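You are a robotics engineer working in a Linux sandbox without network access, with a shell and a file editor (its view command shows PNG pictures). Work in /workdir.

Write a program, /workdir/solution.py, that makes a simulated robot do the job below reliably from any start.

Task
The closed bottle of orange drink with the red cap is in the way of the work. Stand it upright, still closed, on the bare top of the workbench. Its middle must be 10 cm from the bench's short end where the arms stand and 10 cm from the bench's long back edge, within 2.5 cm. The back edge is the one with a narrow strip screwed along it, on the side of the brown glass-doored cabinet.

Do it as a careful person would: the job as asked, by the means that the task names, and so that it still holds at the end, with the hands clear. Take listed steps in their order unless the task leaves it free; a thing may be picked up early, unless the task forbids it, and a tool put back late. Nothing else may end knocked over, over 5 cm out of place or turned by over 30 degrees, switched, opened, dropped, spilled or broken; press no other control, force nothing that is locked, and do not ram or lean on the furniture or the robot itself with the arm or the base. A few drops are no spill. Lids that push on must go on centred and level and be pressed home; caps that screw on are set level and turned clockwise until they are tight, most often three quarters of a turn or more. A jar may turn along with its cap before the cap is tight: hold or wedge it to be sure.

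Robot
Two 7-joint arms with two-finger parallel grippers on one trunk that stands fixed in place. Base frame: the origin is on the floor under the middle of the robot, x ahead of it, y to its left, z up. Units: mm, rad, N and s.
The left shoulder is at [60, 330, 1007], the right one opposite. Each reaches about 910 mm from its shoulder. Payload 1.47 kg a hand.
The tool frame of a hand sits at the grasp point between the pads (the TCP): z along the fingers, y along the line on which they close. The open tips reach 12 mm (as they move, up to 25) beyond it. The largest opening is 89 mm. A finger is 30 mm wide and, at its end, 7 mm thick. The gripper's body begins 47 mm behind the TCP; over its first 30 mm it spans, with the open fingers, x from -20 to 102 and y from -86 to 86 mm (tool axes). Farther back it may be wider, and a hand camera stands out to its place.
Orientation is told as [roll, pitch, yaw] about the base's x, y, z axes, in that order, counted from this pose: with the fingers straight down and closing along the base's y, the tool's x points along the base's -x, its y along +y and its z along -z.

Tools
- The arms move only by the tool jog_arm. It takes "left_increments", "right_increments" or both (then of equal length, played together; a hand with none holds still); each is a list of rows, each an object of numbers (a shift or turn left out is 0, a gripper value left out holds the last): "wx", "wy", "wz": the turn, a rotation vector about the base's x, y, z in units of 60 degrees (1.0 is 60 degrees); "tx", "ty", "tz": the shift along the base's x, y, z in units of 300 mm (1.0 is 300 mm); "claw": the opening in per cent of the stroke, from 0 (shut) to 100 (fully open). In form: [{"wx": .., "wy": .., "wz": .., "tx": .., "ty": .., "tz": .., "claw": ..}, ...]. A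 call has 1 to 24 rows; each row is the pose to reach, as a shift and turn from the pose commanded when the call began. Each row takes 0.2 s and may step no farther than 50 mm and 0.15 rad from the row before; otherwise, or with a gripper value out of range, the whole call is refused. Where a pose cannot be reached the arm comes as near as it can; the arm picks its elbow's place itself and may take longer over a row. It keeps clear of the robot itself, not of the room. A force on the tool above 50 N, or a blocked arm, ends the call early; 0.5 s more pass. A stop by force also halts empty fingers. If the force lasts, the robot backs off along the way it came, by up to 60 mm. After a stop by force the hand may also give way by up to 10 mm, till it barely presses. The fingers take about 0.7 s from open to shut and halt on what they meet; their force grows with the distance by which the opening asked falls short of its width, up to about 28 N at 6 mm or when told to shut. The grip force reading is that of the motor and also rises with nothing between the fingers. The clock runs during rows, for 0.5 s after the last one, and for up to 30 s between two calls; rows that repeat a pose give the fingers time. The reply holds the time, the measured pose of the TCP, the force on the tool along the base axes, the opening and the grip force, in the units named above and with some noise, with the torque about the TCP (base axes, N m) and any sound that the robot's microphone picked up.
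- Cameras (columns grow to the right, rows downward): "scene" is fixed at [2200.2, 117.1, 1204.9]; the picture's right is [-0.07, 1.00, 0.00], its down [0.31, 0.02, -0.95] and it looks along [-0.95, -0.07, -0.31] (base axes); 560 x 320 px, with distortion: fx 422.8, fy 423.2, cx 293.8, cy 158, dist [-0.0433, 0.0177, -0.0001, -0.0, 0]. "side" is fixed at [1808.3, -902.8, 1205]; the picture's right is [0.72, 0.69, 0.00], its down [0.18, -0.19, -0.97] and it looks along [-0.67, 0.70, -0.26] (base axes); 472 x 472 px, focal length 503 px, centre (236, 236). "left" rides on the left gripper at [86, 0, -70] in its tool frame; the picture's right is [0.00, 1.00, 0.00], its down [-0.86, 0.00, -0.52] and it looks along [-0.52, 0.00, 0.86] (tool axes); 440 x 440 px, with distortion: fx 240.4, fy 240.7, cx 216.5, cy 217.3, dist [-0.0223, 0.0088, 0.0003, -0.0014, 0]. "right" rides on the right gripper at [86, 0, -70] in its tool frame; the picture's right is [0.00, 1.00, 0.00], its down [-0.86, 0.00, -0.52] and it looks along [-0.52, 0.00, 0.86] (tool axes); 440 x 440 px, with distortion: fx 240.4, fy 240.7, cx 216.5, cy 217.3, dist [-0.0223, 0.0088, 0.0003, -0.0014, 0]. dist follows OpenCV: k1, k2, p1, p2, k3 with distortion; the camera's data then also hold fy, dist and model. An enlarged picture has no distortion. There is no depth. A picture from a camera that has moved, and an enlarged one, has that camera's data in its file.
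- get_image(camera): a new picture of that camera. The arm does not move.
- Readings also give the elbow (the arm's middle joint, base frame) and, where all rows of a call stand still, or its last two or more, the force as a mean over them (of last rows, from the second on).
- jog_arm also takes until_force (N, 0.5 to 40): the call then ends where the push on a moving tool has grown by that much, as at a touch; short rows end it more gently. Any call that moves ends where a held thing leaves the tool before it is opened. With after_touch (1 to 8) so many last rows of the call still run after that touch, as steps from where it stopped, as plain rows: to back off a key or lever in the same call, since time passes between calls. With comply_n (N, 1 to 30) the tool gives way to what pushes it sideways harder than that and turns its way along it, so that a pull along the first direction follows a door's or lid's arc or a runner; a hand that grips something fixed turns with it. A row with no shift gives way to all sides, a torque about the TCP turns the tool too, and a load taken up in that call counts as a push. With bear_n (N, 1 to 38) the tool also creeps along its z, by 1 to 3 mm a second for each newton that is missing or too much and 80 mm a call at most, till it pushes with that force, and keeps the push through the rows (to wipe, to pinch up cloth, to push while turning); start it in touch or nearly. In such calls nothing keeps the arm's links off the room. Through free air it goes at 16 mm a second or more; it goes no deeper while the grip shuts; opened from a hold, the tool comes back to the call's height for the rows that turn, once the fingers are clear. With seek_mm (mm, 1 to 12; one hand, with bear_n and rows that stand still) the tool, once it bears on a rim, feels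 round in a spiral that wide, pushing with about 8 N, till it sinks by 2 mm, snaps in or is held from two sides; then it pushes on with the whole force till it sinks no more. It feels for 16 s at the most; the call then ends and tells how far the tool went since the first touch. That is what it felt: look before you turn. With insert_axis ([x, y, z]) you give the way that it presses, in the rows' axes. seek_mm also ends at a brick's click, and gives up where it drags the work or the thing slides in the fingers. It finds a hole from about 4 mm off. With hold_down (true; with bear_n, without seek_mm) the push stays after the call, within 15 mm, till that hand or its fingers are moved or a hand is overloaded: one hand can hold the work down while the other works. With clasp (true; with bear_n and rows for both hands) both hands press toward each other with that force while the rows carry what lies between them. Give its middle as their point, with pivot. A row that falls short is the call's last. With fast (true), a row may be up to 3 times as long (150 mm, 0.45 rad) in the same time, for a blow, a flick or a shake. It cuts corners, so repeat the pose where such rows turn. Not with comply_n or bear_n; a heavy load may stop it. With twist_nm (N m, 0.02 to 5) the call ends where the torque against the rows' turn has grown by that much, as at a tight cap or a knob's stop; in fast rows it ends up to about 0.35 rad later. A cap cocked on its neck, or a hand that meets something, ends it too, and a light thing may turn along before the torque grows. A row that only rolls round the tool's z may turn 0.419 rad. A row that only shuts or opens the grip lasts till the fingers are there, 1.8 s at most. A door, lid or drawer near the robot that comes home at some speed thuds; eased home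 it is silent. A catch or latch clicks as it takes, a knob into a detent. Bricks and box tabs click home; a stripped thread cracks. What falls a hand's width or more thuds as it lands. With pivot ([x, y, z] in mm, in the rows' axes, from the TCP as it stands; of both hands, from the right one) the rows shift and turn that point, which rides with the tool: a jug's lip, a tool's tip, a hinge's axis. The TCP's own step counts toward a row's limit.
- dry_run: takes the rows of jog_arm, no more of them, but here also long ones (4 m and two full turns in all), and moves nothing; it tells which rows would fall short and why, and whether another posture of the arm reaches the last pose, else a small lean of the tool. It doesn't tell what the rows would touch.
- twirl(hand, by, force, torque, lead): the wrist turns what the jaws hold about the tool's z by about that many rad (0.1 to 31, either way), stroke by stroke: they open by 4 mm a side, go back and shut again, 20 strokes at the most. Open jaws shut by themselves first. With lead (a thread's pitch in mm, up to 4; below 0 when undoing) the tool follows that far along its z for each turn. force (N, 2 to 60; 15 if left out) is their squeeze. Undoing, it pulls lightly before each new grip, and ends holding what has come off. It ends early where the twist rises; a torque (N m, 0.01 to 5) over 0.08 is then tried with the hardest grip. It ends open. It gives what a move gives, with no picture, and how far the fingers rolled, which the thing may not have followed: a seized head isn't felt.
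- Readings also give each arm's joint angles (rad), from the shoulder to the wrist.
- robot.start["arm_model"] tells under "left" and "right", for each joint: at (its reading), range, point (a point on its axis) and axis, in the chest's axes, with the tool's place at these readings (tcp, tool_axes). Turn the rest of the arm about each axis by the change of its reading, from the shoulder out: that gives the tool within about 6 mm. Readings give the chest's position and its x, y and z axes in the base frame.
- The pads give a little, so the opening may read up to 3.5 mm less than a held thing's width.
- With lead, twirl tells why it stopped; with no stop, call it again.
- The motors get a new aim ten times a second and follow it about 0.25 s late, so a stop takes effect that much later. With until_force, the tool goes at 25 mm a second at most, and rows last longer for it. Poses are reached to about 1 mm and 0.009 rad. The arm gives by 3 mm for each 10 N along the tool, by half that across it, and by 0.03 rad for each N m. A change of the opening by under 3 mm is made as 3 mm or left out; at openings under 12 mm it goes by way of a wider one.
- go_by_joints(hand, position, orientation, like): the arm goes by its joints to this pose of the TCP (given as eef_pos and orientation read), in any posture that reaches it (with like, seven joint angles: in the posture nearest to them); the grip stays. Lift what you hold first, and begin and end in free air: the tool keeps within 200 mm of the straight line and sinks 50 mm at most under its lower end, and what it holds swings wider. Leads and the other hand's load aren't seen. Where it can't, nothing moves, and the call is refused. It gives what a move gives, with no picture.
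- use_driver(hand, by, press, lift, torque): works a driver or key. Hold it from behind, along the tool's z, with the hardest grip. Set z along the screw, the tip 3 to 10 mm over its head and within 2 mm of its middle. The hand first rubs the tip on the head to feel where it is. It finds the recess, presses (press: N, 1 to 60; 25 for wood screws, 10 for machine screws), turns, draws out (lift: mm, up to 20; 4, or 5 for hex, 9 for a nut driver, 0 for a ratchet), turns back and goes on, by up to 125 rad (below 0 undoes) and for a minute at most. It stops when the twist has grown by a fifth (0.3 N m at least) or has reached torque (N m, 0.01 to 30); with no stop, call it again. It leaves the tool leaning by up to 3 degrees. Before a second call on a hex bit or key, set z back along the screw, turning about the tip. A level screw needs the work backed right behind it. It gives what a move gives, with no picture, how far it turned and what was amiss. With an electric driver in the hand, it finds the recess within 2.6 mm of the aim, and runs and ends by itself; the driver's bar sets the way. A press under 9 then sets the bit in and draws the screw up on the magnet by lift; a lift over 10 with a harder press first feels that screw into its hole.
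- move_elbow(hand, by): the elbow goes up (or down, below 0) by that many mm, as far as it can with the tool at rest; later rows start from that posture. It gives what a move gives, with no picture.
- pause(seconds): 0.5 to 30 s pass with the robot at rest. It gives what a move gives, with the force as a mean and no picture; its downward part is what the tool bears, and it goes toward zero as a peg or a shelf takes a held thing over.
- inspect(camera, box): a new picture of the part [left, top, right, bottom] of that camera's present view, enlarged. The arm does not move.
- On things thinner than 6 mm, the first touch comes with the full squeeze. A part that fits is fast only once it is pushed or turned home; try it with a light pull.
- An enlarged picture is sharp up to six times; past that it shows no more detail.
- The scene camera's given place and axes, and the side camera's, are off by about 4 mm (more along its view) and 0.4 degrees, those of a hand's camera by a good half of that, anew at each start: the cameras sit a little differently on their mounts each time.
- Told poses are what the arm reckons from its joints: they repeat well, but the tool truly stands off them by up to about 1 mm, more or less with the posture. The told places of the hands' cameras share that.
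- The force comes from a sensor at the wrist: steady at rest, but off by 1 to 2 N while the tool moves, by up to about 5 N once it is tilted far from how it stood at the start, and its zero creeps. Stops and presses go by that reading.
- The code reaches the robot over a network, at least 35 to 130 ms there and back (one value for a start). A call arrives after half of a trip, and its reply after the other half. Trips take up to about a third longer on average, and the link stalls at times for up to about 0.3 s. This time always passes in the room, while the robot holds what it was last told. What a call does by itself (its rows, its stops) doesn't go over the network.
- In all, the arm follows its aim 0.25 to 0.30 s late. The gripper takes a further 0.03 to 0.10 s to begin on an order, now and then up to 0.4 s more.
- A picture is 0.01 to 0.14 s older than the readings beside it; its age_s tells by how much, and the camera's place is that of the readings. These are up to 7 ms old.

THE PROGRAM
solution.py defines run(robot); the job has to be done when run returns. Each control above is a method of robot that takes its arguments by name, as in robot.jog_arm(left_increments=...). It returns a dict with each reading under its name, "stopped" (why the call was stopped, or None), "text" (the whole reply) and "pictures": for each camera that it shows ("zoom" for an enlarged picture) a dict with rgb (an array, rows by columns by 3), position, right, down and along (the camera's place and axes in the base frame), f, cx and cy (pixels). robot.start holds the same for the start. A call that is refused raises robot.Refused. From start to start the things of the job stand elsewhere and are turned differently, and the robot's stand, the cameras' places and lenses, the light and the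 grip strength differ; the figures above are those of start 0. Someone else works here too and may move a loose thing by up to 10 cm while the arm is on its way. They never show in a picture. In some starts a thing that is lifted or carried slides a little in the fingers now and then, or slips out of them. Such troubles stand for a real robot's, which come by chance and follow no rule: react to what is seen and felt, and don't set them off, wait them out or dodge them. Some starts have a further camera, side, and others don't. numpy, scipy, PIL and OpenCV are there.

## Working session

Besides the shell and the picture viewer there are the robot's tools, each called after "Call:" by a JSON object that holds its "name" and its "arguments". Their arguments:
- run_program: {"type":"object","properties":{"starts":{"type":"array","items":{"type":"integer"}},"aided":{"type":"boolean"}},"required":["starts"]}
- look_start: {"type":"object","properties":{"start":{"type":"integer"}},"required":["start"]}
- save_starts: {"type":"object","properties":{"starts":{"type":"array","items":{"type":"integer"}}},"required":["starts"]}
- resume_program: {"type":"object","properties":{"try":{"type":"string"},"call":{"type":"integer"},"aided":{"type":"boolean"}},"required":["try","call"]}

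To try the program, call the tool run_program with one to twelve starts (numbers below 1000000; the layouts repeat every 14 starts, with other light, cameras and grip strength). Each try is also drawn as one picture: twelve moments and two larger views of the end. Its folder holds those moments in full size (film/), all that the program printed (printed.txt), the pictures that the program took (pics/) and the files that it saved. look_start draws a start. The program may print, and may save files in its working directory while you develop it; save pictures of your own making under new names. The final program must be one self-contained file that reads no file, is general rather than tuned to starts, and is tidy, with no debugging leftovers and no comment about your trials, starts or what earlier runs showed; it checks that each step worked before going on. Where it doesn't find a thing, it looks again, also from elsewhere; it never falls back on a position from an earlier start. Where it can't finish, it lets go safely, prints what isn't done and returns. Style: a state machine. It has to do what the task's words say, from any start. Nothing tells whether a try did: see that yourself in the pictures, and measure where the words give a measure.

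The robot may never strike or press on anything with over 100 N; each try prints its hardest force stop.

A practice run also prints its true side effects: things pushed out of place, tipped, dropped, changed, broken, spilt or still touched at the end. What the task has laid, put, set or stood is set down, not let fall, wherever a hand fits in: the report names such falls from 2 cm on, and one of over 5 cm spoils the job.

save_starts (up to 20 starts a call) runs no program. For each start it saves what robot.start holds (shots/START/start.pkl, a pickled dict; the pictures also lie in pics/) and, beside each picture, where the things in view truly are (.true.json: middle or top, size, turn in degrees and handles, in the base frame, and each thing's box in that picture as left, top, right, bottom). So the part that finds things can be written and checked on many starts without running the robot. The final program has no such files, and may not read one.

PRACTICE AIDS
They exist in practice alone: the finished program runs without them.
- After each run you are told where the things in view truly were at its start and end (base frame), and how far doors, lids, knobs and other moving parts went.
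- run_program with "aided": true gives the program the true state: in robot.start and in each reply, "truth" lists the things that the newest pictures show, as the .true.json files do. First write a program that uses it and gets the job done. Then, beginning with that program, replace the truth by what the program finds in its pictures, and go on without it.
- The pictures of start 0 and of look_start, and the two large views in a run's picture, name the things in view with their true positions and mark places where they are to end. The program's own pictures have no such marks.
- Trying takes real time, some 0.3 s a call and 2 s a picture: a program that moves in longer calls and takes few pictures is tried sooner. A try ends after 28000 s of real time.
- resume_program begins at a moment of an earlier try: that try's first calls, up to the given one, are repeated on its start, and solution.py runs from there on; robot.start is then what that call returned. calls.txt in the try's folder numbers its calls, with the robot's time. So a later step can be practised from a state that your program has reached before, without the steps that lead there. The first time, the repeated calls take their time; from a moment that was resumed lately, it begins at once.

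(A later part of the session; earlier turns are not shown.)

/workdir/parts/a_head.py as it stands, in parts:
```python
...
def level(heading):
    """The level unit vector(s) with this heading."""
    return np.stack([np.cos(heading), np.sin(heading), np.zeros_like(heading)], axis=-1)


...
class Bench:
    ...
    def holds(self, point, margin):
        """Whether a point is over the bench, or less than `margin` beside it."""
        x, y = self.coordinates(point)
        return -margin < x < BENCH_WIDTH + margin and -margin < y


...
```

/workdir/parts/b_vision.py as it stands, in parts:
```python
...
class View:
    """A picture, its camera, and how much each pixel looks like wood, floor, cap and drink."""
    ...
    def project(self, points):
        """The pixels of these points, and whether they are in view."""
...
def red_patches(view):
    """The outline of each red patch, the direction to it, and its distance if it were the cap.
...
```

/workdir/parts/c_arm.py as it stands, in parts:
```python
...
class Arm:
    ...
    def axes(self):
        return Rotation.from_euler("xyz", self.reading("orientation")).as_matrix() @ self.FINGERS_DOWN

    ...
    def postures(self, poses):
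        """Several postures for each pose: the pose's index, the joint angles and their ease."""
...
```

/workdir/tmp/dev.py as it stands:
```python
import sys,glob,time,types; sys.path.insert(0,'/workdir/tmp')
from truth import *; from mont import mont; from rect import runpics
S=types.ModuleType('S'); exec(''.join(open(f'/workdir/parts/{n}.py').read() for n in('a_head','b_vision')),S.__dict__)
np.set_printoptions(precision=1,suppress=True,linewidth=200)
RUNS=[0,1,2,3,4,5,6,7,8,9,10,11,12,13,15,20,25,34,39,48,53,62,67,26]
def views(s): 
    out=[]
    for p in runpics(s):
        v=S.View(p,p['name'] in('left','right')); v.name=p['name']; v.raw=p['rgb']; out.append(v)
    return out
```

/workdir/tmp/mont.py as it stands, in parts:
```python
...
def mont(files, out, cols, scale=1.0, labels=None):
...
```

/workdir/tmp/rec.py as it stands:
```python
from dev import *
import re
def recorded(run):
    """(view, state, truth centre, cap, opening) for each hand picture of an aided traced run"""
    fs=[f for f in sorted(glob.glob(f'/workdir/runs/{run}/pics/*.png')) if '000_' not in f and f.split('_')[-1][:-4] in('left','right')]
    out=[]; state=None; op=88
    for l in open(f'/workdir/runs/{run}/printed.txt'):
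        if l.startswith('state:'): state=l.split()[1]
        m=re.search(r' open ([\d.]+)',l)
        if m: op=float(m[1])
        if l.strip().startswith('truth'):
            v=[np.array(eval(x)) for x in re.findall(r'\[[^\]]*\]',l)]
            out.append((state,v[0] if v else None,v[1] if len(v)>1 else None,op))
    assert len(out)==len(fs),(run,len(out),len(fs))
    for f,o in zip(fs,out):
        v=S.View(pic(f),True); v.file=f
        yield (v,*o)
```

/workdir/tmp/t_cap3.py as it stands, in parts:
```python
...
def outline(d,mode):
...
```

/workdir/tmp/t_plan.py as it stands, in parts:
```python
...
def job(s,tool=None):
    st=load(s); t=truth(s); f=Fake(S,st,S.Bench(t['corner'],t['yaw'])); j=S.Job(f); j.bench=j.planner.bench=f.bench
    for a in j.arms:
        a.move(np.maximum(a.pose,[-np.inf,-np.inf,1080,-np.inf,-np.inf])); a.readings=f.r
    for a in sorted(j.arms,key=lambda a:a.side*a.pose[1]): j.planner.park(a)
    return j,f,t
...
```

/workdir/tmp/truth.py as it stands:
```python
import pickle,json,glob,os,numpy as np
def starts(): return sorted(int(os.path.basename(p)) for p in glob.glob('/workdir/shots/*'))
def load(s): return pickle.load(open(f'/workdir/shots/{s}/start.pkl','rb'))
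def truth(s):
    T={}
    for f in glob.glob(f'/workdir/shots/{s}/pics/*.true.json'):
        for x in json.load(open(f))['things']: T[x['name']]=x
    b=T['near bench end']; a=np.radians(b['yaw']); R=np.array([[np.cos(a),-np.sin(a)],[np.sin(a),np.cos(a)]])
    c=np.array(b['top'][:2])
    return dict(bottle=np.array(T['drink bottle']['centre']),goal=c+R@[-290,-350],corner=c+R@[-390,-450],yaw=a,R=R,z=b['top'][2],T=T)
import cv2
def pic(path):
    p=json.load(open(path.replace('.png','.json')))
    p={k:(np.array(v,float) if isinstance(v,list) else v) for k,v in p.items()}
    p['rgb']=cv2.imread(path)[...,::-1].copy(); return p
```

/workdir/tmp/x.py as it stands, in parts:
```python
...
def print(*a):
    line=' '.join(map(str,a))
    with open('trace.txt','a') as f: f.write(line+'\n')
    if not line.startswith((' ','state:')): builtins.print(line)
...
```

```bash
cd /workdir && for s in 12 5 10; do echo == $s; grep -n "" runs/024_start$s/trace.txt | sed -n '/state: carry/,$p' | head -52 | sed 's/ q \[[^]]*\]//' | cut -c1-190; done
```

```text
== 12
49:state: carry
50:     46.0 jog_a r [759. -96. 861.] [-25.  10.] open 46.8 F [ 0.   0.1 -4. ] 
51:      truth [753.0, -91.0, 855.0] tilt 0 ahead -7.4 up -5.6 lean 0.0 axis at tcp -7.4 cap [753.0, -91.0, 945.0]
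52:      seen  [755.  -94.3 851.2] tilt 0.4
53:     47.6 jog_a r [694. -52. 862.] [-20.  10.] open 46.8 F [ 0.  -0.2 -3.8] 
54:      truth [688.0, -48.0, 856.0] tilt 1 ahead -7.2 up -6.5 lean 0.0 axis at tcp -7.2 cap [688.0, -48.0, 946.0]
55:      seen  [690.4 -50.4 852.4] tilt 0.9
56:     49.1 jog_a r [630. -11. 861.] [-13.  10.] open 46.8 F [ 0.1  0.1 -3.8] 
57:      truth [623.0, -8.0, 855.0] tilt 0 ahead -7.2 up -6.3 lean -0.1 axis at tcp -7.2 cap [623.0, -7.0, 945.0]
58:      seen  [625.6 -10.  851.5] tilt 0.3
59:     51.7 jog_a r [564.  32. 862.] [-8. 10.] open 51.2 F [-0.7 -2.6  3.1] 
60:injected drop at leg 4
61:     52.5 jog_a r [565.  31. 862.] [-8. 10.] open 51.2 F [-1.7 -3.9  4.9] 
62:      truth [586.0, 27.0, 834.0] tilt 15 ahead 21.8 up -28.3 lean -11.9 axis at tcp 15.8 cap [569.0, 41.0, 922.0]
63:      seen  None
64:     54.9 jog_a r [500.  76. 859.] [-2. 10.] open 50.0 F [-0.4  0.1  0.3] 
65:      truth [527.0, 75.0, 830.0] tilt 19 ahead 26.8 up -29.1 lean -18.1 axis at tcp 17.3 cap [499.0, 80.0, 916.0]
66:      seen  [495.   75.4 825.3] tilt 4.4
67:the bottle has slid in the fingers
68:     56.1 jog_a r [498.  74. 887.] [-2.  6.] open 50.0 F [-0.2  0.  -4. ] 
69:      truth [527.0, 73.0, 860.0] tilt 23 ahead 29.1 up -26.7 lean -22.1 axis at tcp 18.2 cap [493.0, 80.0, 944.0]
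70:      seen  [495.   74.6 852.7] tilt 2.4
71:state: set_down
72:     57.3 pause r [497.  75. 887.] [-2.  6.] open 50.0 F [-0.1 -0.1 -3.6] 
73:     60.8 jog_a r [499.  74. 842.] [-2.  6.] open 50.0 F [ 0.3  0.2 -3.1] stopped in row 14 (right hand): the force on the tool changed by as much as was asked; the commanded pose now lie
74:     61.9 pause r [498.  74. 842.] [-2.  6.] open 50.0 F [ 0.3  0.2 -3.6] 
75:     62.9 jog_a r [498.  74. 842.] [-2.  6.] open 49.5 F [-1.  -0.5  0.9] 
76:     64.0 pause r [498.  74. 842.] [-2.  6.] open 49.5 F [-1.  -0.2  2.5] 
77:      truth [527.0, 73.0, 815.0] tilt 23 ahead 28.8 up -26.7 lean -22.4 axis at tcp 17.8 cap [493.0, 80.0, 898.0]
78:      seen  [495.8  74.5 807.4] tilt 2.3
79:state: release
80:     67.0 jog_a r [498.  74. 840.] [-2.  6.] open 88.5 F [-0.2  0.  -0.5] 
81:     68.7 jog_a r [404.  77. 849.] [-2.  6.] open 88.5 F [ 0.3  0.  -0.9] 
82:state: verify
83:      truth [410.0, 79.0, 814.0] tilt 25 ahead 5.4 up -35.4 lean -24.9 axis at tcp -11.0 cap [372.0, 84.0, 896.0]
84:      seen  [374.9  81.8 802.4] tilt 0.0
85:     70.5 jog_a r [310.  80. 859.] [-2.  6.] open 88.5 F [ 0.3 -0.2  0.4] 
86:     72.3 jog_a r [ 310.   80. 1027.] [-2.  6.] open 88.5 F [-0.3 -0.1 -0.2] 
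87:state: plan
88:     74.4 go_by r [ 405. -185. 1114.] [-27.  37.] open 88.5 F [-0.3 -0.2  0. ] 
89:     76.3 go_by r [ 350. -330. 1130.] [ 0. 75.] open 88.5 F [-0.3 -0.5  0.2] 
90:     78.7 go_by l [ 370.  312. 1129.] [-58.  46.] open 88.8 F [-0.1 -0.2  0.1] 
91:     80.5 go_by l [ 394.  220. 1026.] [-98.  10.] open 88.8 F [-0.3 -0.3  0.3] 
92:      dry every row is in reach
93:state: approach
94:      truth [546.0, 321.0, 28.0] tilt 90 ahead -121.6 up -998.4
95:      seen  None
96:trouble: the bottle is not in view
97:state: recover
98:     81.5 jog_a l [ 395.  220. 1027.] [-98.  10.] open 88.8 F [-0.4 -0.2  0.3] 
99:state: find_bottle
100:      truth [546.0, 321.0, 28.0] tilt 90 ahead -121.2 up -999.2
== 5
49:state: carry
50:     42.2 jog_a r [ 693. -240.  860.] [-52.  10.] open 47.2 F [-0.2  0.1 -3.7] 
51:      truth [689.0, -235.0, 853.0] tilt 0 ahead -6.6 up -7.2 lean 0.5 axis at tcp -6.5 cap [689.0, -236.0, 943.0]
52:      seen  [ 690.  -236.6  850.6] tilt 0.7
53:     43.9 jog_a r [ 636. -171.  863.] [-43.  10.] open 47.2 F [ 0.  -0.5 -3.9] 
54:      truth [631.0, -166.0, 855.0] tilt 0 ahead -6.8 up -7.7 lean 0.0 axis at tcp -6.8 cap [631.0, -166.0, 945.0]
55:      seen  [ 632.4 -167.5  852.9] tilt 0.4
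56:     46.3 jog_a r [ 578. -100.  862.] [-35.  10.] open 44.5 F [-1.4 -0.6  0.5] 
57:injected drop at leg 3
58:     47.2 jog_a r [ 578. -102.  862.] [-34.  10.] open 44.5 F [-0.5 -0.4  0.5] 
59:      truth [609.0, -126.0, 834.0] tilt 11 ahead 39.0 up -28.2 lean -8.9 axis at tcp 34.6 cap [603.0, -110.0, 923.0]
60:      seen  None
61:     48.9 jog_a r [521. -31. 861.] [-26.  10.] open 43.9 F [0.1 0.2 0. ] 
62:      truth [559.0, -53.0, 834.0] tilt 17 ahead 43.3 up -27.0 lean -14.8 axis at tcp 36.1 cap [543.0, -33.0, 921.0]
63:      seen  None
64:     50.6 jog_a r [464.  38. 862.] [-17.  10.] open 43.9 F [0. 0. 0.] 
65:      truth [503.0, 21.0, 835.0] tilt 16 ahead 42.5 up -27.2 lean -13.8 axis at tcp 35.7 cap [486.0, 39.0, 922.0]
66:      seen  None
67:state: set_down
68:     51.8 pause r [464.  38. 862.] [-17.  10.] open 43.9 F [ 0.  -0.1  0.1] 
69:     53.5 jog_a r [463.  39. 850.] [-17.  10.] open 43.6 F [-0.9  0.8  0.3] stopped in row 6 (right hand): the force on the tool changed by as much as was asked; the commanded pose now li
70:     54.6 pause r [463.  38. 850.] [-17.  10.] open 43.6 F [-1.3  1.6 -0.1] 
71:     55.6 jog_a r [463.  38. 850.] [-17.  10.] open 43.6 F [-2.   1.8  1.6] 
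72:     56.7 pause r [463.  38. 850.] [-17.  10.] open 43.6 F [-1.9  1.9  1.7] 
73:     57.7 jog_a r [463.  39. 850.] [-17.   9.] open 43.6 F [-2.9  1.6  3.8] 
74:     58.8 pause r [463.  39. 850.] [-17.   9.] open 43.6 F [-2.5  1.7  3.8] 
75:      truth [503.0, 22.0, 823.0] tilt 17 ahead 43.4 up -26.5 lean -14.6 axis at tcp 36.4 cap [485.0, 41.0, 910.0]
76:      seen  None
77:state: release
78:     60.5 jog_a r [463.  38. 849.] [-17.   9.] open 88.4 F [-0.3  0.2 -0.2] 
79:     62.1 jog_a r [374.  66. 862.] [-17.  10.] open 88.4 F [ 0.3 -0.1  0.3] 
80:state: verify
81:      truth [439.0, 57.0, 748.0] tilt 90 ahead 65.0 up -114.4 lean -77.6 axis at tcp -1052.2 cap [360.0, 102.0, 748.0]
82:      seen  None
83:trouble: the bottle is not in view
84:state: recover
85:     63.0 jog_a r [374.  66. 862.] [-17.  10.] open 88.4 F [0.  0.1 0.4] 
86:     65.0 jog_a r [ 374.   66. 1028.] [-17.  10.] open 88.4 F [-0.1  0.2  0.2] 
87:state: find_bottle
88:      truth [439.0, 57.0, 748.0] tilt 90 ahead 64.7 up -279.8 lean -76.8 axis at tcp -2659.7 cap [361.0, 103.0, 748.0]
89:     67.3 go_by r [ 423. -193. 1114.] [-30.  43.] open 88.4 F [-0.1 -0.1  0.3] 
90:     69.2 go_by r [ 350. -330. 1130.] [-0. 75.] open 88.4 F [0.  0.1 0.6] 
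91:     71.9 go_by l [ 440.   84. 1070.] [-66.  65.] open 88.8 F [ 0.1 -0.1 -0.7] 
92:      truth [439.0, 57.0, 748.0] tilt 90 ahead 24.8 up -322.1 lean -54.4 axis at tcp -2595.3 cap [361.0, 103.0, 748.0]
93:state: plan
94:     75.0 go_by l [ 350.  331. 1130.] [ 0. 75.] open 88.8 F [-0.3  0.4  0.3] 
95:     77.9 go_by r [ 423. -147. 1129.] [74. 90.] open 88.4 F [-0.3  0.   0.5] 
96:     79.9 go_by r [ 405.   80. 1027.] [150. 100.] open 88.4 F [-0.2  0.   0.2] 
97:      dry every row is in reach
98:state: approach
99:      truth [439.0, 57.0, 748.0] tilt 90 ahead -40.6 up -279.2 lean 89.4 axis at tcp 2751.2 cap [361.0, 103.0, 748.0]
100:      seen  [436.6  49.  732.8] tilt 90.0
== 10
47:state: carry
48:     39.5 jog_a r [ 807. -218.  863.] [-36.  10.] open 48.5 F [-1.5 -2.3 -2.7] 
49:      truth [803.0, -216.0, 850.0] tilt 0 ahead -4.6 up -12.9 lean 0.5 axis at tcp -4.5 cap [804.0, -216.0, 941.0]
50:      seen  [ 804.2 -216.   852.7] tilt 0.2
51:     42.0 jog_a r [ 731. -162.  860.] [-31.  10.] open 48.5 F [-1.5 -2.4 -2.7] 
52:      truth [727.0, -159.0, 848.0] tilt 0 ahead -4.7 up -11.7 lean 0.3 axis at tcp -4.6 cap [727.0, -160.0, 938.0]
53:      seen  [ 727.6 -159.9  850. ] tilt 0.3
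54:     43.6 jog_a r [ 656. -103.  862.] [-27.  10.] open 48.5 F [-1.3 -2.3 -3. ] 
55:      truth [652.0, -101.0, 850.0] tilt 0 ahead -4.6 up -11.5 lean 0.0 axis at tcp -4.6 cap [652.0, -101.0, 940.0]
56:      seen  [ 652.9 -101.5  852. ] tilt 0.3
57:     46.2 jog_a r [578. -46. 862.] [-22.  10.] open 44.8 F [-1.7 -2.1  1. ] 
58:injected drop at leg 4
59:     47.0 jog_a r [580. -46. 862.] [-22.  10.] open 44.8 F [-2.7 -2.5  1.1] 
60:      truth [613.0, -64.0, 834.0] tilt 9 ahead 37.8 up -28.5 lean -6.0 axis at tcp 34.8 cap [608.0, -51.0, 923.0]
61:      seen  None
62:     49.5 jog_a r [503.  11. 862.] [-17.  10.] open 44.4 F [-1.5 -2.   0.9] 
63:      truth [541.0, -5.0, 835.0] tilt 12 ahead 41.0 up -26.8 lean -10.2 axis at tcp 36.1 cap [529.0, 10.0, 923.0]
64:      seen  None
65:     51.2 jog_a r [427.  69. 862.] [-12.  10.] open 44.4 F [-1.5 -2.   1. ] 
66:      truth [466.0, 56.0, 835.0] tilt 12 ahead 40.7 up -27.3 lean -10.0 axis at tcp 35.8 cap [453.0, 71.0, 924.0]
67:      seen  None
68:state: set_down
69:     52.4 pause r [427.  69. 862.] [-12.  10.] open 44.4 F [-1.4 -2.1  1. ] 
70:     54.1 jog_a r [427.  70. 850.] [-12.  10.] open 44.0 F [-1.7 -2.   1. ] stopped in row 6 (right hand): the force on the tool changed by as much as was asked; the commanded pose now li
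71:     55.1 pause r [427.  70. 850.] [-12.  10.] open 44.0 F [-1.7 -1.6  1. ] 
72:     56.1 jog_a r [427.  70. 850.] [-12.  10.] open 44.0 F [-3.3 -1.1  1.6] 
73:     57.2 pause r [427.  69. 850.] [-12.  10.] open 44.0 F [-3.4 -1.6  2.8] 
74:     58.2 jog_a r [426.  70. 849.] [-12.   9.] open 44.4 F [-3.7 -1.3  3.7] 
75:     59.2 pause r [426.  70. 849.] [-12.   9.] open 44.0 F [-3.9 -1.2  3.9] 
76:      truth [466.0, 57.0, 822.0] tilt 12 ahead 41.3 up -27.2 lean -10.0 axis at tcp 36.5 cap [453.0, 71.0, 910.0]
77:      seen  None
78:state: release
79:     61.3 jog_a r [427.  69. 847.] [-12.  10.] open 88.4 F [-1.5 -1.7  0.9] 
80:     63.0 jog_a r [336.  89. 864.] [-12.  10.] open 88.4 F [-1.3 -1.9  0.8] 
81:state: verify
82:      truth [393.0, 89.0, 749.0] tilt 90 ahead 55.7 up -114.6 lean -78.8 axis at tcp -1068.5 cap [310.0, 125.0, 748.0]
83:      seen  None
84:trouble: the bottle is not in view
85:state: recover
86:     63.9 jog_a r [336.  89. 864.] [-12.  10.] open 88.4 F [-1.4 -1.9  0.9] 
87:     65.7 jog_a r [ 336.   89. 1027.] [-12.  10.] open 88.4 F [-1.5 -1.6  0.9] 
88:state: find_bottle
89:      truth [394.0, 91.0, 748.0] tilt 90 ahead 56.4 up -278.9 lean -78.7 axis at tcp -2678.8 cap [311.0, 127.0, 748.0]
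90:     67.8 go_by r [ 417. -176. 1106.] [-26.  46.] open 88.4 F [-1.  -1.3  0.6] 
91:     69.7 go_by r [ 350. -330. 1130.] [-0. 75.] open 88.4 F [-0.2 -0.2  0.2] 
92:     71.7 go_by l [ 404.  114. 1070.] [-66.  65.] open 88.8 F [ 0.4 -0.2 -0.1] 
93:      truth [394.0, 91.0, 748.0] tilt 90 ahead 17.2 up -321.7 lean -47.9 axis at tcp -2368.9 cap [311.0, 127.0, 748.0]
94:state: plan
95:     74.8 go_by l [ 377.  106. 1046.] [-135.   87.] open 88.8 F [-0.1  0.   0.2] 
96:     76.8 go_by l [ 354.  103. 1028.] [156. 100.] open 88.8 F [ 0.  -0.1 -0.1] 
97:      dry every row is in reach
98:state: approach
```

View /workdir/runs/024_start12/film.png

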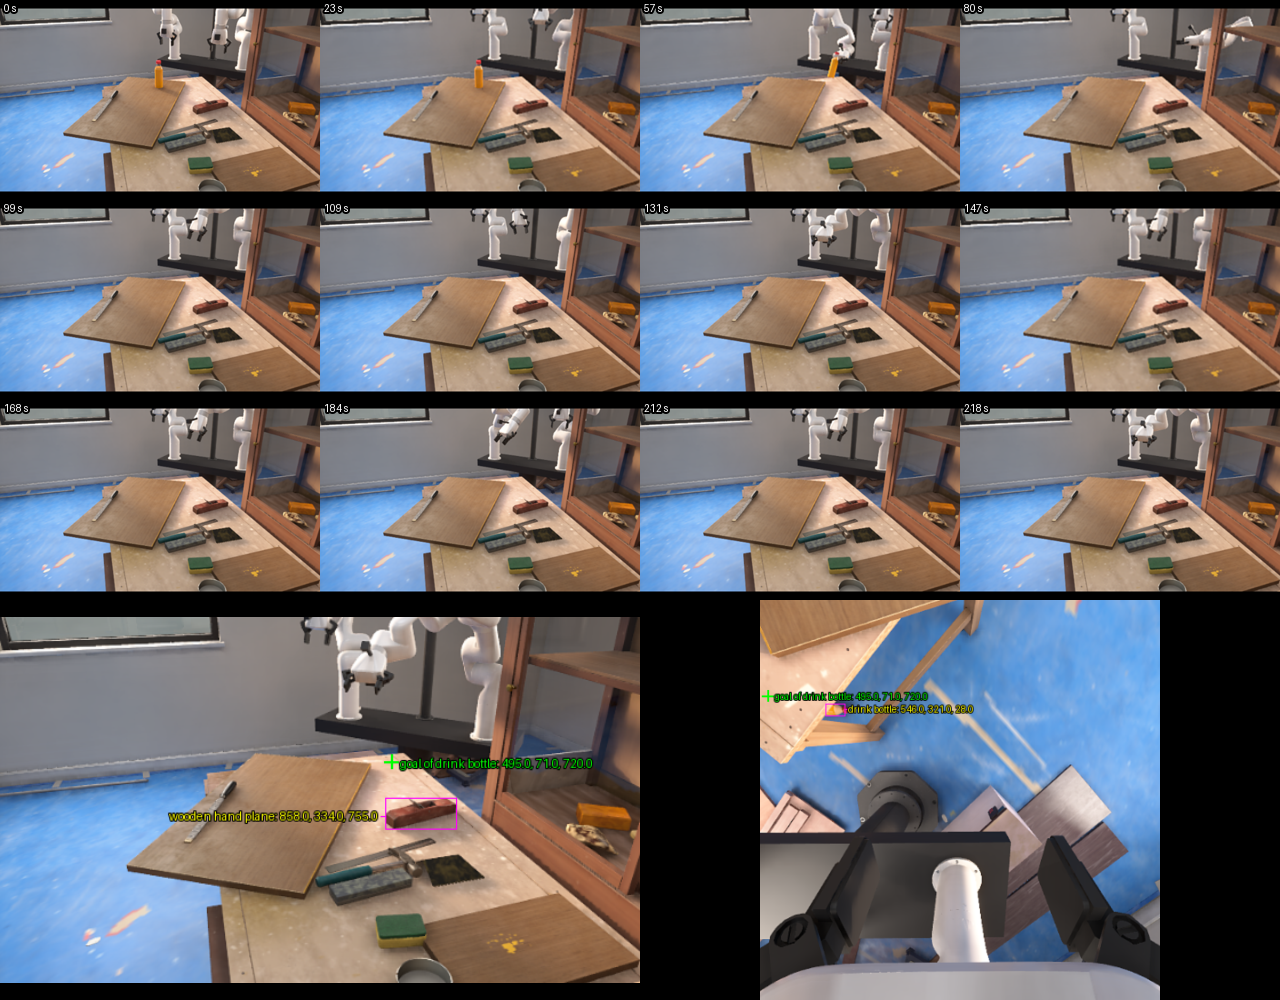

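```bash
cd /workdir && cat tmp/mont.py; ls runs/024_start12/pics/*.png | tail -n +14 | head -14 | xargs -n1 basename | tr '\n' ' '; echo; ls runs/024_start5/pics/*.png | xargs -n1 basename | tr '\n' ' '; echo; for r in 017 018 019 020 021; do cat runs/${r}_*/trace.txt runs/${r}_*/printed.txt 2>/dev/null | grep -c "seen  None"; done; grep -c "" /dev/null; python - <<'E'
import pickle
s=pickle.load(open('/workdir/shots/0/start.pkl','rb')); print(s['text'][:1500] if 'text' in s else s.keys())
E
```

```text
import sys, cv2, numpy as np
def mont(files, out, cols, scale=1.0, labels=None):
    ims=[cv2.imread(f) if isinstance(f,str) else f for f in files]
    ims=[cv2.resize(i,None,fx=scale,fy=scale,interpolation=cv2.INTER_AREA if scale<1 else cv2.INTER_CUBIC) for i in ims]
    h=max(i.shape[0] for i in ims); w=max(i.shape[1] for i in ims)
    rows=(len(ims)+cols-1)//cols
    M=np.zeros((rows*h,cols*w,3),np.uint8)
    for k,i in enumerate(ims):
        i=i.copy()
        if labels: cv2.putText(i,str(labels[k]),(4,18),0,0.6,(0,255,255),2)
        M[(k//cols)*h:(k//cols)*h+i.shape[0],(k%cols)*w:(k%cols)*w+i.shape[1]]=i
    cv2.imwrite(out,M)
039_right.png 041_right.png 043_right.png 046_right.png 048_right.png 050_right.png 054_right.png 056_right.png 058_right.png 066_right.png 070_right.png 080_left.png 082_left.png 083_scene.png 
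000_left.png 000_right.png 000_scene.png 000_side.png 007_left.png 009_left.png 016_right.png 019_right.png 022_left.png 025_left.png 031_right.png 033_right.png 036_right.png 038_right.png 040_right.png 042_right.png 045_right.png 047_right.png 050_right.png 053_right.png 055_right.png 065_right.png 068_right.png 072_right.png 073_scene.png 074_side.png 079_left.png 080_scene.png 081_side.png 087_right.png 089_right.png 092_right.png 094_right.png 096_right.png 098_right.png 101_right.png 103_right.png 105_right.png 107_right.png 110_right.png 112_right.png 114_right.png 116_right.png 119_right.png 121_right.png 128_right.png 131_right.png 
0
0
0
0
0
0
clock: 0.0
left_eef_pos: [417.7, 199.7, 1064.4]
left_orientation: [0.002, 0.002, 0.002]
left_force: [0.0, 0.0, 0.0]
left_ft_torque: [0.0, 0.0, 0.0]
left_opening: 88.8
left_finger_force: 0.1
left_joint angles: [1.253, -0.471, -0.717, 2.086, -0.307, 1.433, -2.503]
left_elbow: [61.8, 434.1, 1286.0]
right_eef_pos: [405.5, -222.9, 1026.7]
right_orientation: [0.0, -0.002, 0.002]
right_force: [0.0, 0.0, 0.0]
right_ft_torque: [0.0, 0.0, 0.0]
right_opening: 88.8
right_finger_force: 0.0
right_joint angles: [1.126, -0.531, -0.667, 2.246, -0.328, 1.339, -2.536]
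right_elbow: [41.1, -446.1, 1281.1]
chest position: [0.1, 0.2, 1007.0]
chest axes: [[1.0, 0.0004, 0.0], [-0.0004, 1.0, 0.0], [0.0, 0.0, 1.0]]
```

```bash
cd /workdir && python - <<'E'
import sys; sys.path.insert(0,'tmp')
from mont import mont
fs=[f'runs/024_start12/pics/{n}_right.png' for n in ('048','050','054','056','058','066','070')]+[f'runs/024_start5/pics/{n}_right.png' for n in ('047','050','053','055','065')]
mont(fs,'tmp/m.png',4,0.9,[f[10:-10] for f in fs])
E
```

```text
(no output)
```

View /workdir/tmp/m.png

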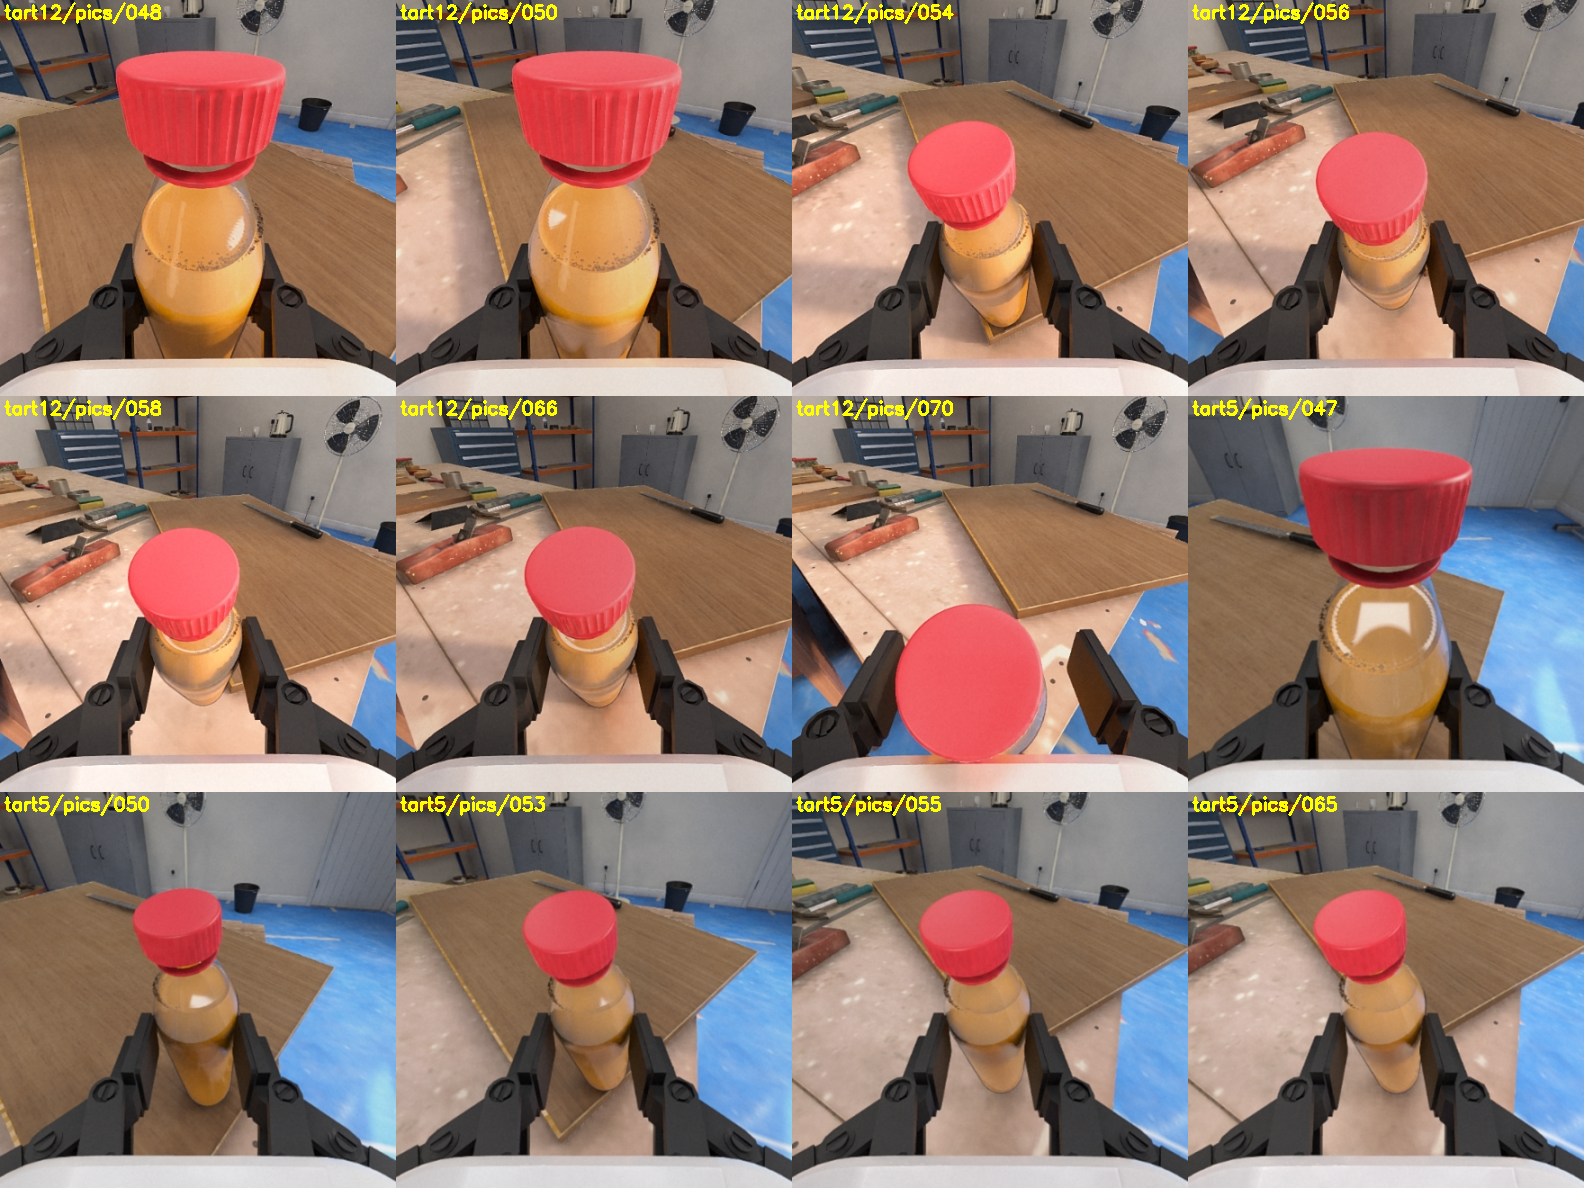

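```bash
cd /workdir/tmp && sed -i "s#for l in open(f'/workdir/runs/{run}/printed.txt'):#for l in open(next(p for p in (f'/workdir/runs/{run}/trace.txt',f'/workdir/runs/{run}/printed.txt') if os.path.exists(p))):#" rec.py && cat > mkset.py <<'E'
from rec import *
D=[]
for d in sorted(glob.glob('/workdir/runs/0*')):
    run=os.path.basename(d)
    if not run[:3] in('017','018','019','020','021','022','024'): continue
    try:
        for v,state,c,cap,op in recorded(run):
            if c is None or cap is None or state in('survey','find_corner','find_bottle'): continue
            D.append(dict(file=v.file,state=state,c=c,cap=cap,op=op,run=run))
    except AssertionError as e: print(e)
pickle.dump(D,open('set.pkl','wb')); print(len(D))
E
python mkset.py; cat > t_free.py <<'E'
from dev import *
from multiprocessing import Pool
from scipy.optimize import least_squares
U=S.unit
angles=np.linspace(0,2*np.pi,90,endpoint=False); normals=np.c_[np.cos(angles),np.sin(angles)]
def misses(view,top,axis,outline,rims=S.CAP_RIMS,off=0.65):
    first=U(np.cross(axis,view.axes[2]+[0,0,1e-3])); ring=normals@[first,np.cross(axis,first)]
    r=np.concatenate([top+a*ring-d*axis for a,d in rims])
    return (outline@normals.T-(view.project(r)[0]@normals.T).max(axis=0)).max(axis=1)+off
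def one(d):
    v=S.View(pic(d['file']),True); ax=U(d['cap']-d['c']); top=d['c']+98*ax
    best=None
    for o,ray,dist in S.red_patches(v):
        if np.linalg.norm(v.position+dist*ray-top)<30+0.3*dist: best=o; break
    if best is None: return None
    o=best[((best>0)&(best<v.size-1)).all(axis=1)]
    if len(o)<30: return None
    a0=S.UP if ax[2]>.7 else ax
    e1=U(np.cross(a0,v.axes[0])); e2=np.cross(a0,e1)
    A=lambda x:U(a0+x[3]/100*e1+x[4]/100*e2)
    x=np.r_[v.position+dist*ray+a0*10,0,0]
    for loss in('soft_l1','cauchy'): r=least_squares(lambda x:misses(v,x[:3],A(x),o),x,loss=loss,f_scale=.7,max_nfev=60); x=r.x
    a=A(x)
    return np.linalg.norm(top-v.position),np.degrees(ax@e1),np.degrees(ax@e2),np.degrees((a-ax)@e1),np.degrees((a-ax)@e2),np.linalg.norm(x[:3]-top),np.median(abs(r.fun))
if __name__=='__main__':
    D=pickle.load(open('set.pkl','rb'))
    with Pool() as p: R=p.map(one,D)
    pickle.dump(R,open('free.pkl','wb'))
    for lo,hi in((0,80),(80,100),(100,130),(130,170),(170,230),(230,500)):
      for up in (1,0):
        X=np.array([r for r,d in zip(R,D) if r and lo<r[0]<=hi and (d['cap'][2]-d['c'][2]>60)==up])
        if len(X): print(lo,hi,up,len(X),'lean err pct',np.percentile(X[:,3],[0,5,50,95,100]),'side',np.percentile(X[:,4],[0,5,50,95,100]),'pos',np.percentile(X[:,5],[50,100]))
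    for r,d in zip(R,D):
        if r and abs(r[1])>8 and d['op']<60: print(d['file'][-30:],np.array(r))
E
nproc; time python t_free.py
```

```text
1120
2
0 80 1 665 lean err pct [-46.6  -0.3   0.5   1.5  14.9] side [-9.  -0.8 -0.   0.7  1.7] pos [3.2 8.5]
0 80 0 12 lean err pct [-0.2 -0.   0.8  1.1  1.2] side [-1.  -1.  -0.   0.4  0.4] pos [2.3 3.3]
80 100 1 33 lean err pct [-3.2 -2.   0.2  1.6  2. ] side [-2.8 -1.2 -0.1  1.6  1.8] pos [3.6 9.4]
100 130 1 72 lean err pct [-0.9 -0.5 -0.1  1.   2.3] side [-0.7 -0.5 -0.1  0.3  0.5] pos [3.8 7.3]
100 130 0 2 lean err pct [0.5 0.5 0.6 0.7 0.7] side [-0.4 -0.4 -0.3 -0.1 -0.1] pos [3.6 3.8]
130 170 1 141 lean err pct [-2.3 -1.1 -0.3  0.6  3.5] side [-1.6 -0.8 -0.1  0.8  1.2] pos [ 4.8 10.7]
130 170 0 6 lean err pct [-2.9 -2.4  0.1  1.1  1.1] side [-1.  -0.9 -0.7  0.2  0.4] pos [ 5.9 52.8]
170 230 1 83 lean err pct [-1.6 -1.  -0.2  0.7  2.2] side [-1.2 -0.8  0.   0.6  1.2] pos [ 5.4 39.3]
170 230 0 9 lean err pct [-3.  -2.6 -0.6  0.   0.2] side [-1.1 -1.1 -0.2  1.3  1.3] pos [62.3 68.1]
230 500 1 80 lean err pct [-7.8 -0.2  3.8  7.5  8.3] side [-4.  -2.5 -0.4  2.1  2.8] pos [10.4 18.5]
230 500 0 15 lean err pct [-15.2 -13.8  -6.4   0.2   0.5] side [-3.9 -3.1 -1.2  3.3  6.8] pos [20.  95.6]
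17_start103/pics/043_right.png [ 37.2 -11.4   0.1  -0.6  -0.5   1.9   0.6]
19_start203/pics/044_right.png [ 32.  -13.3   0.7   0.4  -0.9   2.1   0.4]
20_start306/pics/045_right.png [ 38.  -13.6   0.6   0.5  -0.    4.    0.4]
021_start319/pics/043_left.png [ 39.5 -10.1  -0.4  -0.7   0.4   1.4   0.5]
/024_start0/pics/051_right.png [81.  13.  21.6 -0.8  1.4  3.7  0.6]
/024_start1/pics/069_right.png [ 31.1 -14.7   0.5   1.7  -0.8   2.5   0.3]
024_start10/pics/053_right.png [ 83.4 -10.1   6.9   0.7   0.5   2.5   0.3]
024_start10/pics/055_right.png [82.9 -9.9  7.5  0.8 -0.1  3.6  0.3]
024_start10/pics/064_right.png [ 84.3 -10.    7.    0.2  -0.1   2.6   0.3]
/024_start10/pics/107_left.png [ 52.1  40.4  -0.1 -46.6  -9.    8.5   2.6]
/024_start10/pics/110_left.png [52.3 22.4  0.9  0.4 -0.6  4.4  0.5]
/024_start11/pics/049_left.png [89.8 18.8 21.   1.   0.3  2.8  0.5]
024_start12/pics/054_right.png [ 65.  -11.8   7.3   0.8   1.2   5.4   0.4]
024_start12/pics/056_right.png [ 60.8 -17.8   2.5  -0.4  -0.2   5.5   0.4]
024_start12/pics/058_right.png [ 60.9 -21.6   3.7  -1.7  -1.3   5.5   0.5]
024_start12/pics/066_right.png [ 60.5 -21.8   3.7  -0.6  -0.3   6.3   0.4]
/024_start3/pics/044_right.png [ 38.8 -10.2  -0.2   0.1  -0.5   4.5   0.4]
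/024_start3/pics/049_right.png [67.8  8.9 20.2 -0.6  0.7  4.6  0.5]
s/024_start4/pics/048_left.png [ 58.7 -12.1  16.2   0.3   1.7   3.1   0.4]
s/024_start4/pics/052_left.png [57.1 -8.2  3.8 -1.6 -0.8  3.7  0.5]
s/024_start4/pics/055_left.png [57.7 -8.   4.3 -1.6 -0.5  2.9  0.5]
s/024_start4/pics/057_left.png [57.9 -9.   1.1 -2.7 -0.8  3.5  0.5]
/024_start5/pics/050_right.png [84.5 -8.8  6.2  0.3  0.5  3.3  0.4]
/024_start5/pics/053_right.png [ 78.9 -14.6   7.    0.7   0.7   2.8   0.4]
/024_start5/pics/055_right.png [ 80.  -13.7   7.7   0.4  -0.3   2.8   0.3]
/024_start5/pics/065_right.png [ 81.  -14.4   8.    0.7  -0.9   2.8   0.3]
/024_start5/pics/112_right.png [52.7 22.5  0.1  1.4  1.2  2.5  0.7]
s/024_start9/pics/048_left.png [ 56.8 -14.4   9.4   0.1  -1.2   3.5   0.4]
s/024_start9/pics/050_left.png [ 64.6 -10.3  -1.1  -1.9  -0.1   3.8   0.4]
s/024_start9/pics/053_left.png [ 68.2 -10.2   0.3  -3.3  -1.3   4.4   0.5]
s/024_start9/pics/055_left.png [ 68.3 -10.5  -0.2  -3.2  -0.8   4.4   0.5]
s/024_start9/pics/057_left.png [ 68.1 -10.9  -0.3  -3.2  -0.5   4.1   0.4]
s/024_start9/pics/060_left.png [ 68.9 -10.9   0.3  -2.7  -0.2   4.1   0.4]
s/024_start9/pics/062_left.png [ 68.6 -10.8  -0.1  -2.3  -0.3   3.5   0.4]
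s/024_start9/pics/069_left.png [ 68.8 -11.2  -0.5  -2.3   0.3   3.2   0.4]
real	0m18.587s
user	0m34.372s
sys	0m1.617s
```

```bash
cd /workdir/tmp && python - <<'E'
from dev import *
D=pickle.load(open('set.pkl','rb')); R=pickle.load(open('free.pkl','rb'))
for r,d in zip(R,D):
    if r is None: print('none',d['file'][-30:],d['state'])
    elif r[0]<230 and (max(abs(r[3]),abs(r[4]))>2.8 or r[5]>12 or r[6]>1): print(d['file'][-32:],d['state'],np.array(r))
E
cat > t_cover.py <<'E'
from t_plan import *
rng=np.random.default_rng(0); res=[]
for s in range(14):
    j,f,t=job(s); n=60
    u=rng.random(n)[:,None]; h=rng.uniform(-np.pi,np.pi,n)
    p=t['bottle'][:2]*(1-u)+t['goal']*u+S.level(h)[:,:2]*130
    ok=np.array([j.bench.holds(q,-30) for q in p])
    row=[]
    for pitch in (60,80,100,115):
        good=np.zeros(n,bool)
        for a in j.arms:
            both=np.ones(n,bool)
            for z in (766,1000):
                poses=np.c_[p-(z>800)*140*np.cos(np.radians(pitch))*S.level(h)[:,:2],np.full(n,z),h,np.full(n,np.radians(pitch))]
                i,q,e=a.postures(poses); both&=(e.reshape(n,-1).max(axis=1)>.1)
            good|=both
        row.append(good[ok])
    row=np.array(row); res.append(row); print(s,ok.sum(),row.mean(1).round(2)*100,row.any(0).mean().round(2))
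r=np.concatenate(res,1); print(r.mean(1)*100,r.any(0).mean(),r[[0,2]].any(0).mean())
E
python t_cover.py
```

```text
/020_start302/pics/034_right.png approach [181.6   0.    0.    0.1   0.5  12.1   0.3]
s/020_start305/pics/056_left.png carry [43.7 -2.8 -0.6  3.1  0.8  4.2  0.7]
/020_start306/pics/050_right.png carry [42.2 -7.5  0.1  3.9  1.5  2.9  0.2]
/020_start306/pics/052_right.png carry [42.9 -0.6 -0.2  3.3  1.   4.1  0.2]
/020_start306/pics/054_right.png carry [42.5  0.   0.   3.2  1.3  3.8  0.3]
/020_start306/pics/056_right.png carry [42.1 -0.6 -0.1  3.1  1.4  3.2  0.3]
/020_start306/pics/068_right.png set_down [42.6 -0.6 -0.   2.8  1.4  3.8  0.2]
uns/022_start0/pics/072_left.png approach [188.9  -0.   -0.   -0.6   1.3  62.4   0.5]
uns/022_start0/pics/085_left.png approach [190.2  -0.   -0.   -1.6   1.3  63.5   0.5]
uns/022_start0/pics/097_left.png approach [192.1  -0.   -0.   -3.   -0.9  62.5   0.6]
uns/022_start0/pics/107_left.png approach [189.4   0.   -0.   -0.9   0.9  68.1   0.5]
uns/022_start0/pics/110_left.png approach [148.8   0.    0.   -2.9   0.4  51.3   0.6]
uns/022_start0/pics/120_left.png approach [192.   -0.   -0.   -1.9  -0.2  62.3   0.8]
uns/022_start0/pics/131_left.png approach [188.    0.   -0.   -0.3  -1.1  54.1   1. ]
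uns/022_start0/pics/133_left.png approach [151.3   0.    0.   -1.1  -1.   52.8   0.6]
ns/024_start0/pics/053_right.png carry [80.7  5.   8.7 -3.  -0.2  3.   0.4]
ns/024_start0/pics/058_right.png carry [80.1  6.  10.5 -3.2  0.3  2.8  0.4]
ns/024_start0/pics/060_right.png carry [80.1  6.3 10.8  1.4 -2.8  2.6  0.4]
none 024_start10/pics/068_right.png verify
ns/024_start10/pics/107_left.png carry [ 52.1  40.4  -0.1 -46.6  -9.    8.5   2.6]
ns/024_start11/pics/064_left.png verify [172.9   0.7  -1.7   2.2  -0.1  39.3   0.6]
s/024_start12/pics/070_right.png verify [ 47.  -24.1   2.3  14.9  -2.2   5.1   1.3]
ns/024_start2/pics/101_right.png set_down [45.   1.4  0.4 -2.8  0.8  1.7  0.8]
ns/024_start2/pics/105_right.png verify [135.2   0.    0.    3.5   0.9   5.8   0.3]
none /024_start5/pics/068_right.png verify
uns/024_start9/pics/053_left.png carry [ 68.2 -10.2   0.3  -3.3  -1.3   4.4   0.5]
uns/024_start9/pics/055_left.png carry [ 68.3 -10.5  -0.2  -3.2  -0.8   4.4   0.5]
uns/024_start9/pics/057_left.png carry [ 68.1 -10.9  -0.3  -3.2  -0.5   4.1   0.4]
0 57 [54. 60. 74. 74.] 0.89
1 32 [100. 100.  59.  47.] 1.0
2 40 [92. 90. 65. 50.] 1.0
3 40 [100.  88.  60.  50.] 1.0
4 49 [82. 78. 63. 53.] 0.96
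5 36 [100.  97.  53.  50.] 1.0
6 53 [89. 91. 60. 57.] 0.96
7 44 [100.  86.  52.  39.] 1.0
8 43 [100. 100.  67.  60.] 1.0
9 54 [57. 56. 67. 61.] 0.83
10 47 [72. 62. 45. 43.] 0.87
11 56 [11. 12. 50. 54.] 0.66
12 43 [65. 63. 53. 53.] 0.93
13 51 [94. 90. 80. 71.] 1.0
[77.1 74.1 61.1 55.2] 0.9271317829457364 0.9100775193798449
```

```bash
cd /workdir && python - <<'E'
import sys; sys.path.insert(0,'tmp')
from mont import mont
fs=[f'runs/022_start0/pics/{n}_left.png' for n in ('072','110')]+['runs/024_start10/pics/107_left.png','runs/024_start10/pics/110_left.png','runs/024_start11/pics/064_left.png','runs/020_start306/pics/052_right.png','runs/024_start10/pics/068_right.png','runs/024_start2/pics/101_right.png']
mont(fs,'tmp/m.png',4,0.9,[f[10:-10] for f in fs])
E
grep -A3 "state: approach" runs/022_start0/trace.txt | head -12 | cut -c1-200
```

```text
state: approach
      truth [875.0, -82.0, 832.0] tilt 0 ahead 135.1 up -195.3 lean 0.0 axis at tcp 135.1 cap [875.0, -82.0, 922.0]
      seen  [879.1 -73.7 823.1] tilt 0.0
     34.9 jog_a r [ 784. -176.  859.] [47. 10.] open 88.8 F [0.8 2.2 0.9] q [ 0.4  0.9 -0.5  1.6  2.3  1.2 -2.3] 
--
state: approach
      truth [620.0, 59.0, 761.0] tilt 105 ahead -34.3 up -265.7 lean 73.1 axis at tcp 2508.5 cap [637.0, 145.0, 737.0]
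      seen  [620.   55.4 726.6] tilt 90.0
     74.0 jog_a l [628.  90. 867.] [ 78. 100.] open 88.8 F [-0.1  0.   0. ] q [ 0.5  0.6 -0.2  1.5  0.3  1.   1.5] 
--
state: approach
      truth [620.0, 59.0, 761.0] tilt 105 ahead -38.7 up -265.9 lean 73.4 axis at tcp 2509.1 cap [637.0, 145.0, 737.0]
```

View /workdir/tmp/m.png

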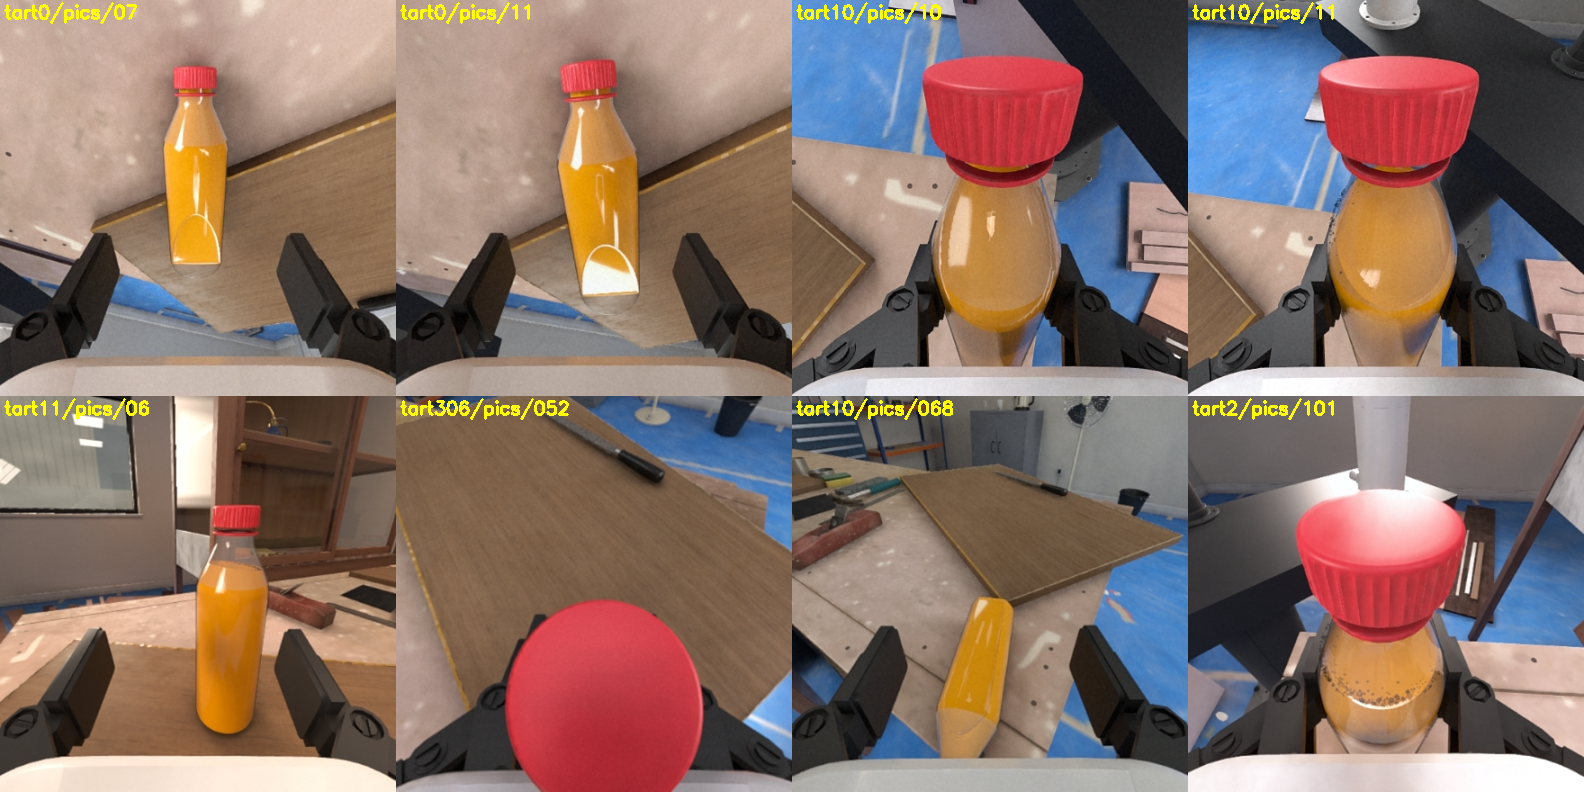

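```bash
cd /workdir/tmp && cat > t_mask.py <<'E'
from dev import *
fs=[f'runs/022_start0/pics/{n}_left.png' for n in ('072','110')]+['runs/024_start11/pics/064_left.png','runs/024_start2/pics/105_right.png','runs/020_start302/pics/034_right.png','runs/024_start12/pics/070_right.png']
out=[]
for f in fs:
    p=pic('/workdir/'+f); v=S.View(p,True); o,ray,d=min(S.red_patches(v),key=lambda e:e[2]); c=o.mean(0); r=max(40,np.ptp(o,axis=0).max()*.7)
    k=200/r; M=np.array([[k,0,200-k*c[0]],[0,k,200-k*c[1]]])
    im=cv2.warpAffine(p['rgb'][...,::-1].copy(),M,(400,400),flags=cv2.INTER_CUBIC); m=cv2.warpAffine(v.red*255,M,(400,400),flags=cv2.INTER_NEAREST)
    for q in o: cv2.circle(im,tuple((M@[*q,1]).round().astype(int).tolist()),1,(0,255,0),-1)
    out+=[im,np.dstack([m]*3)]
mont(out,'m.png',4)
E
python t_mask.py
```

```text
(no output)
```

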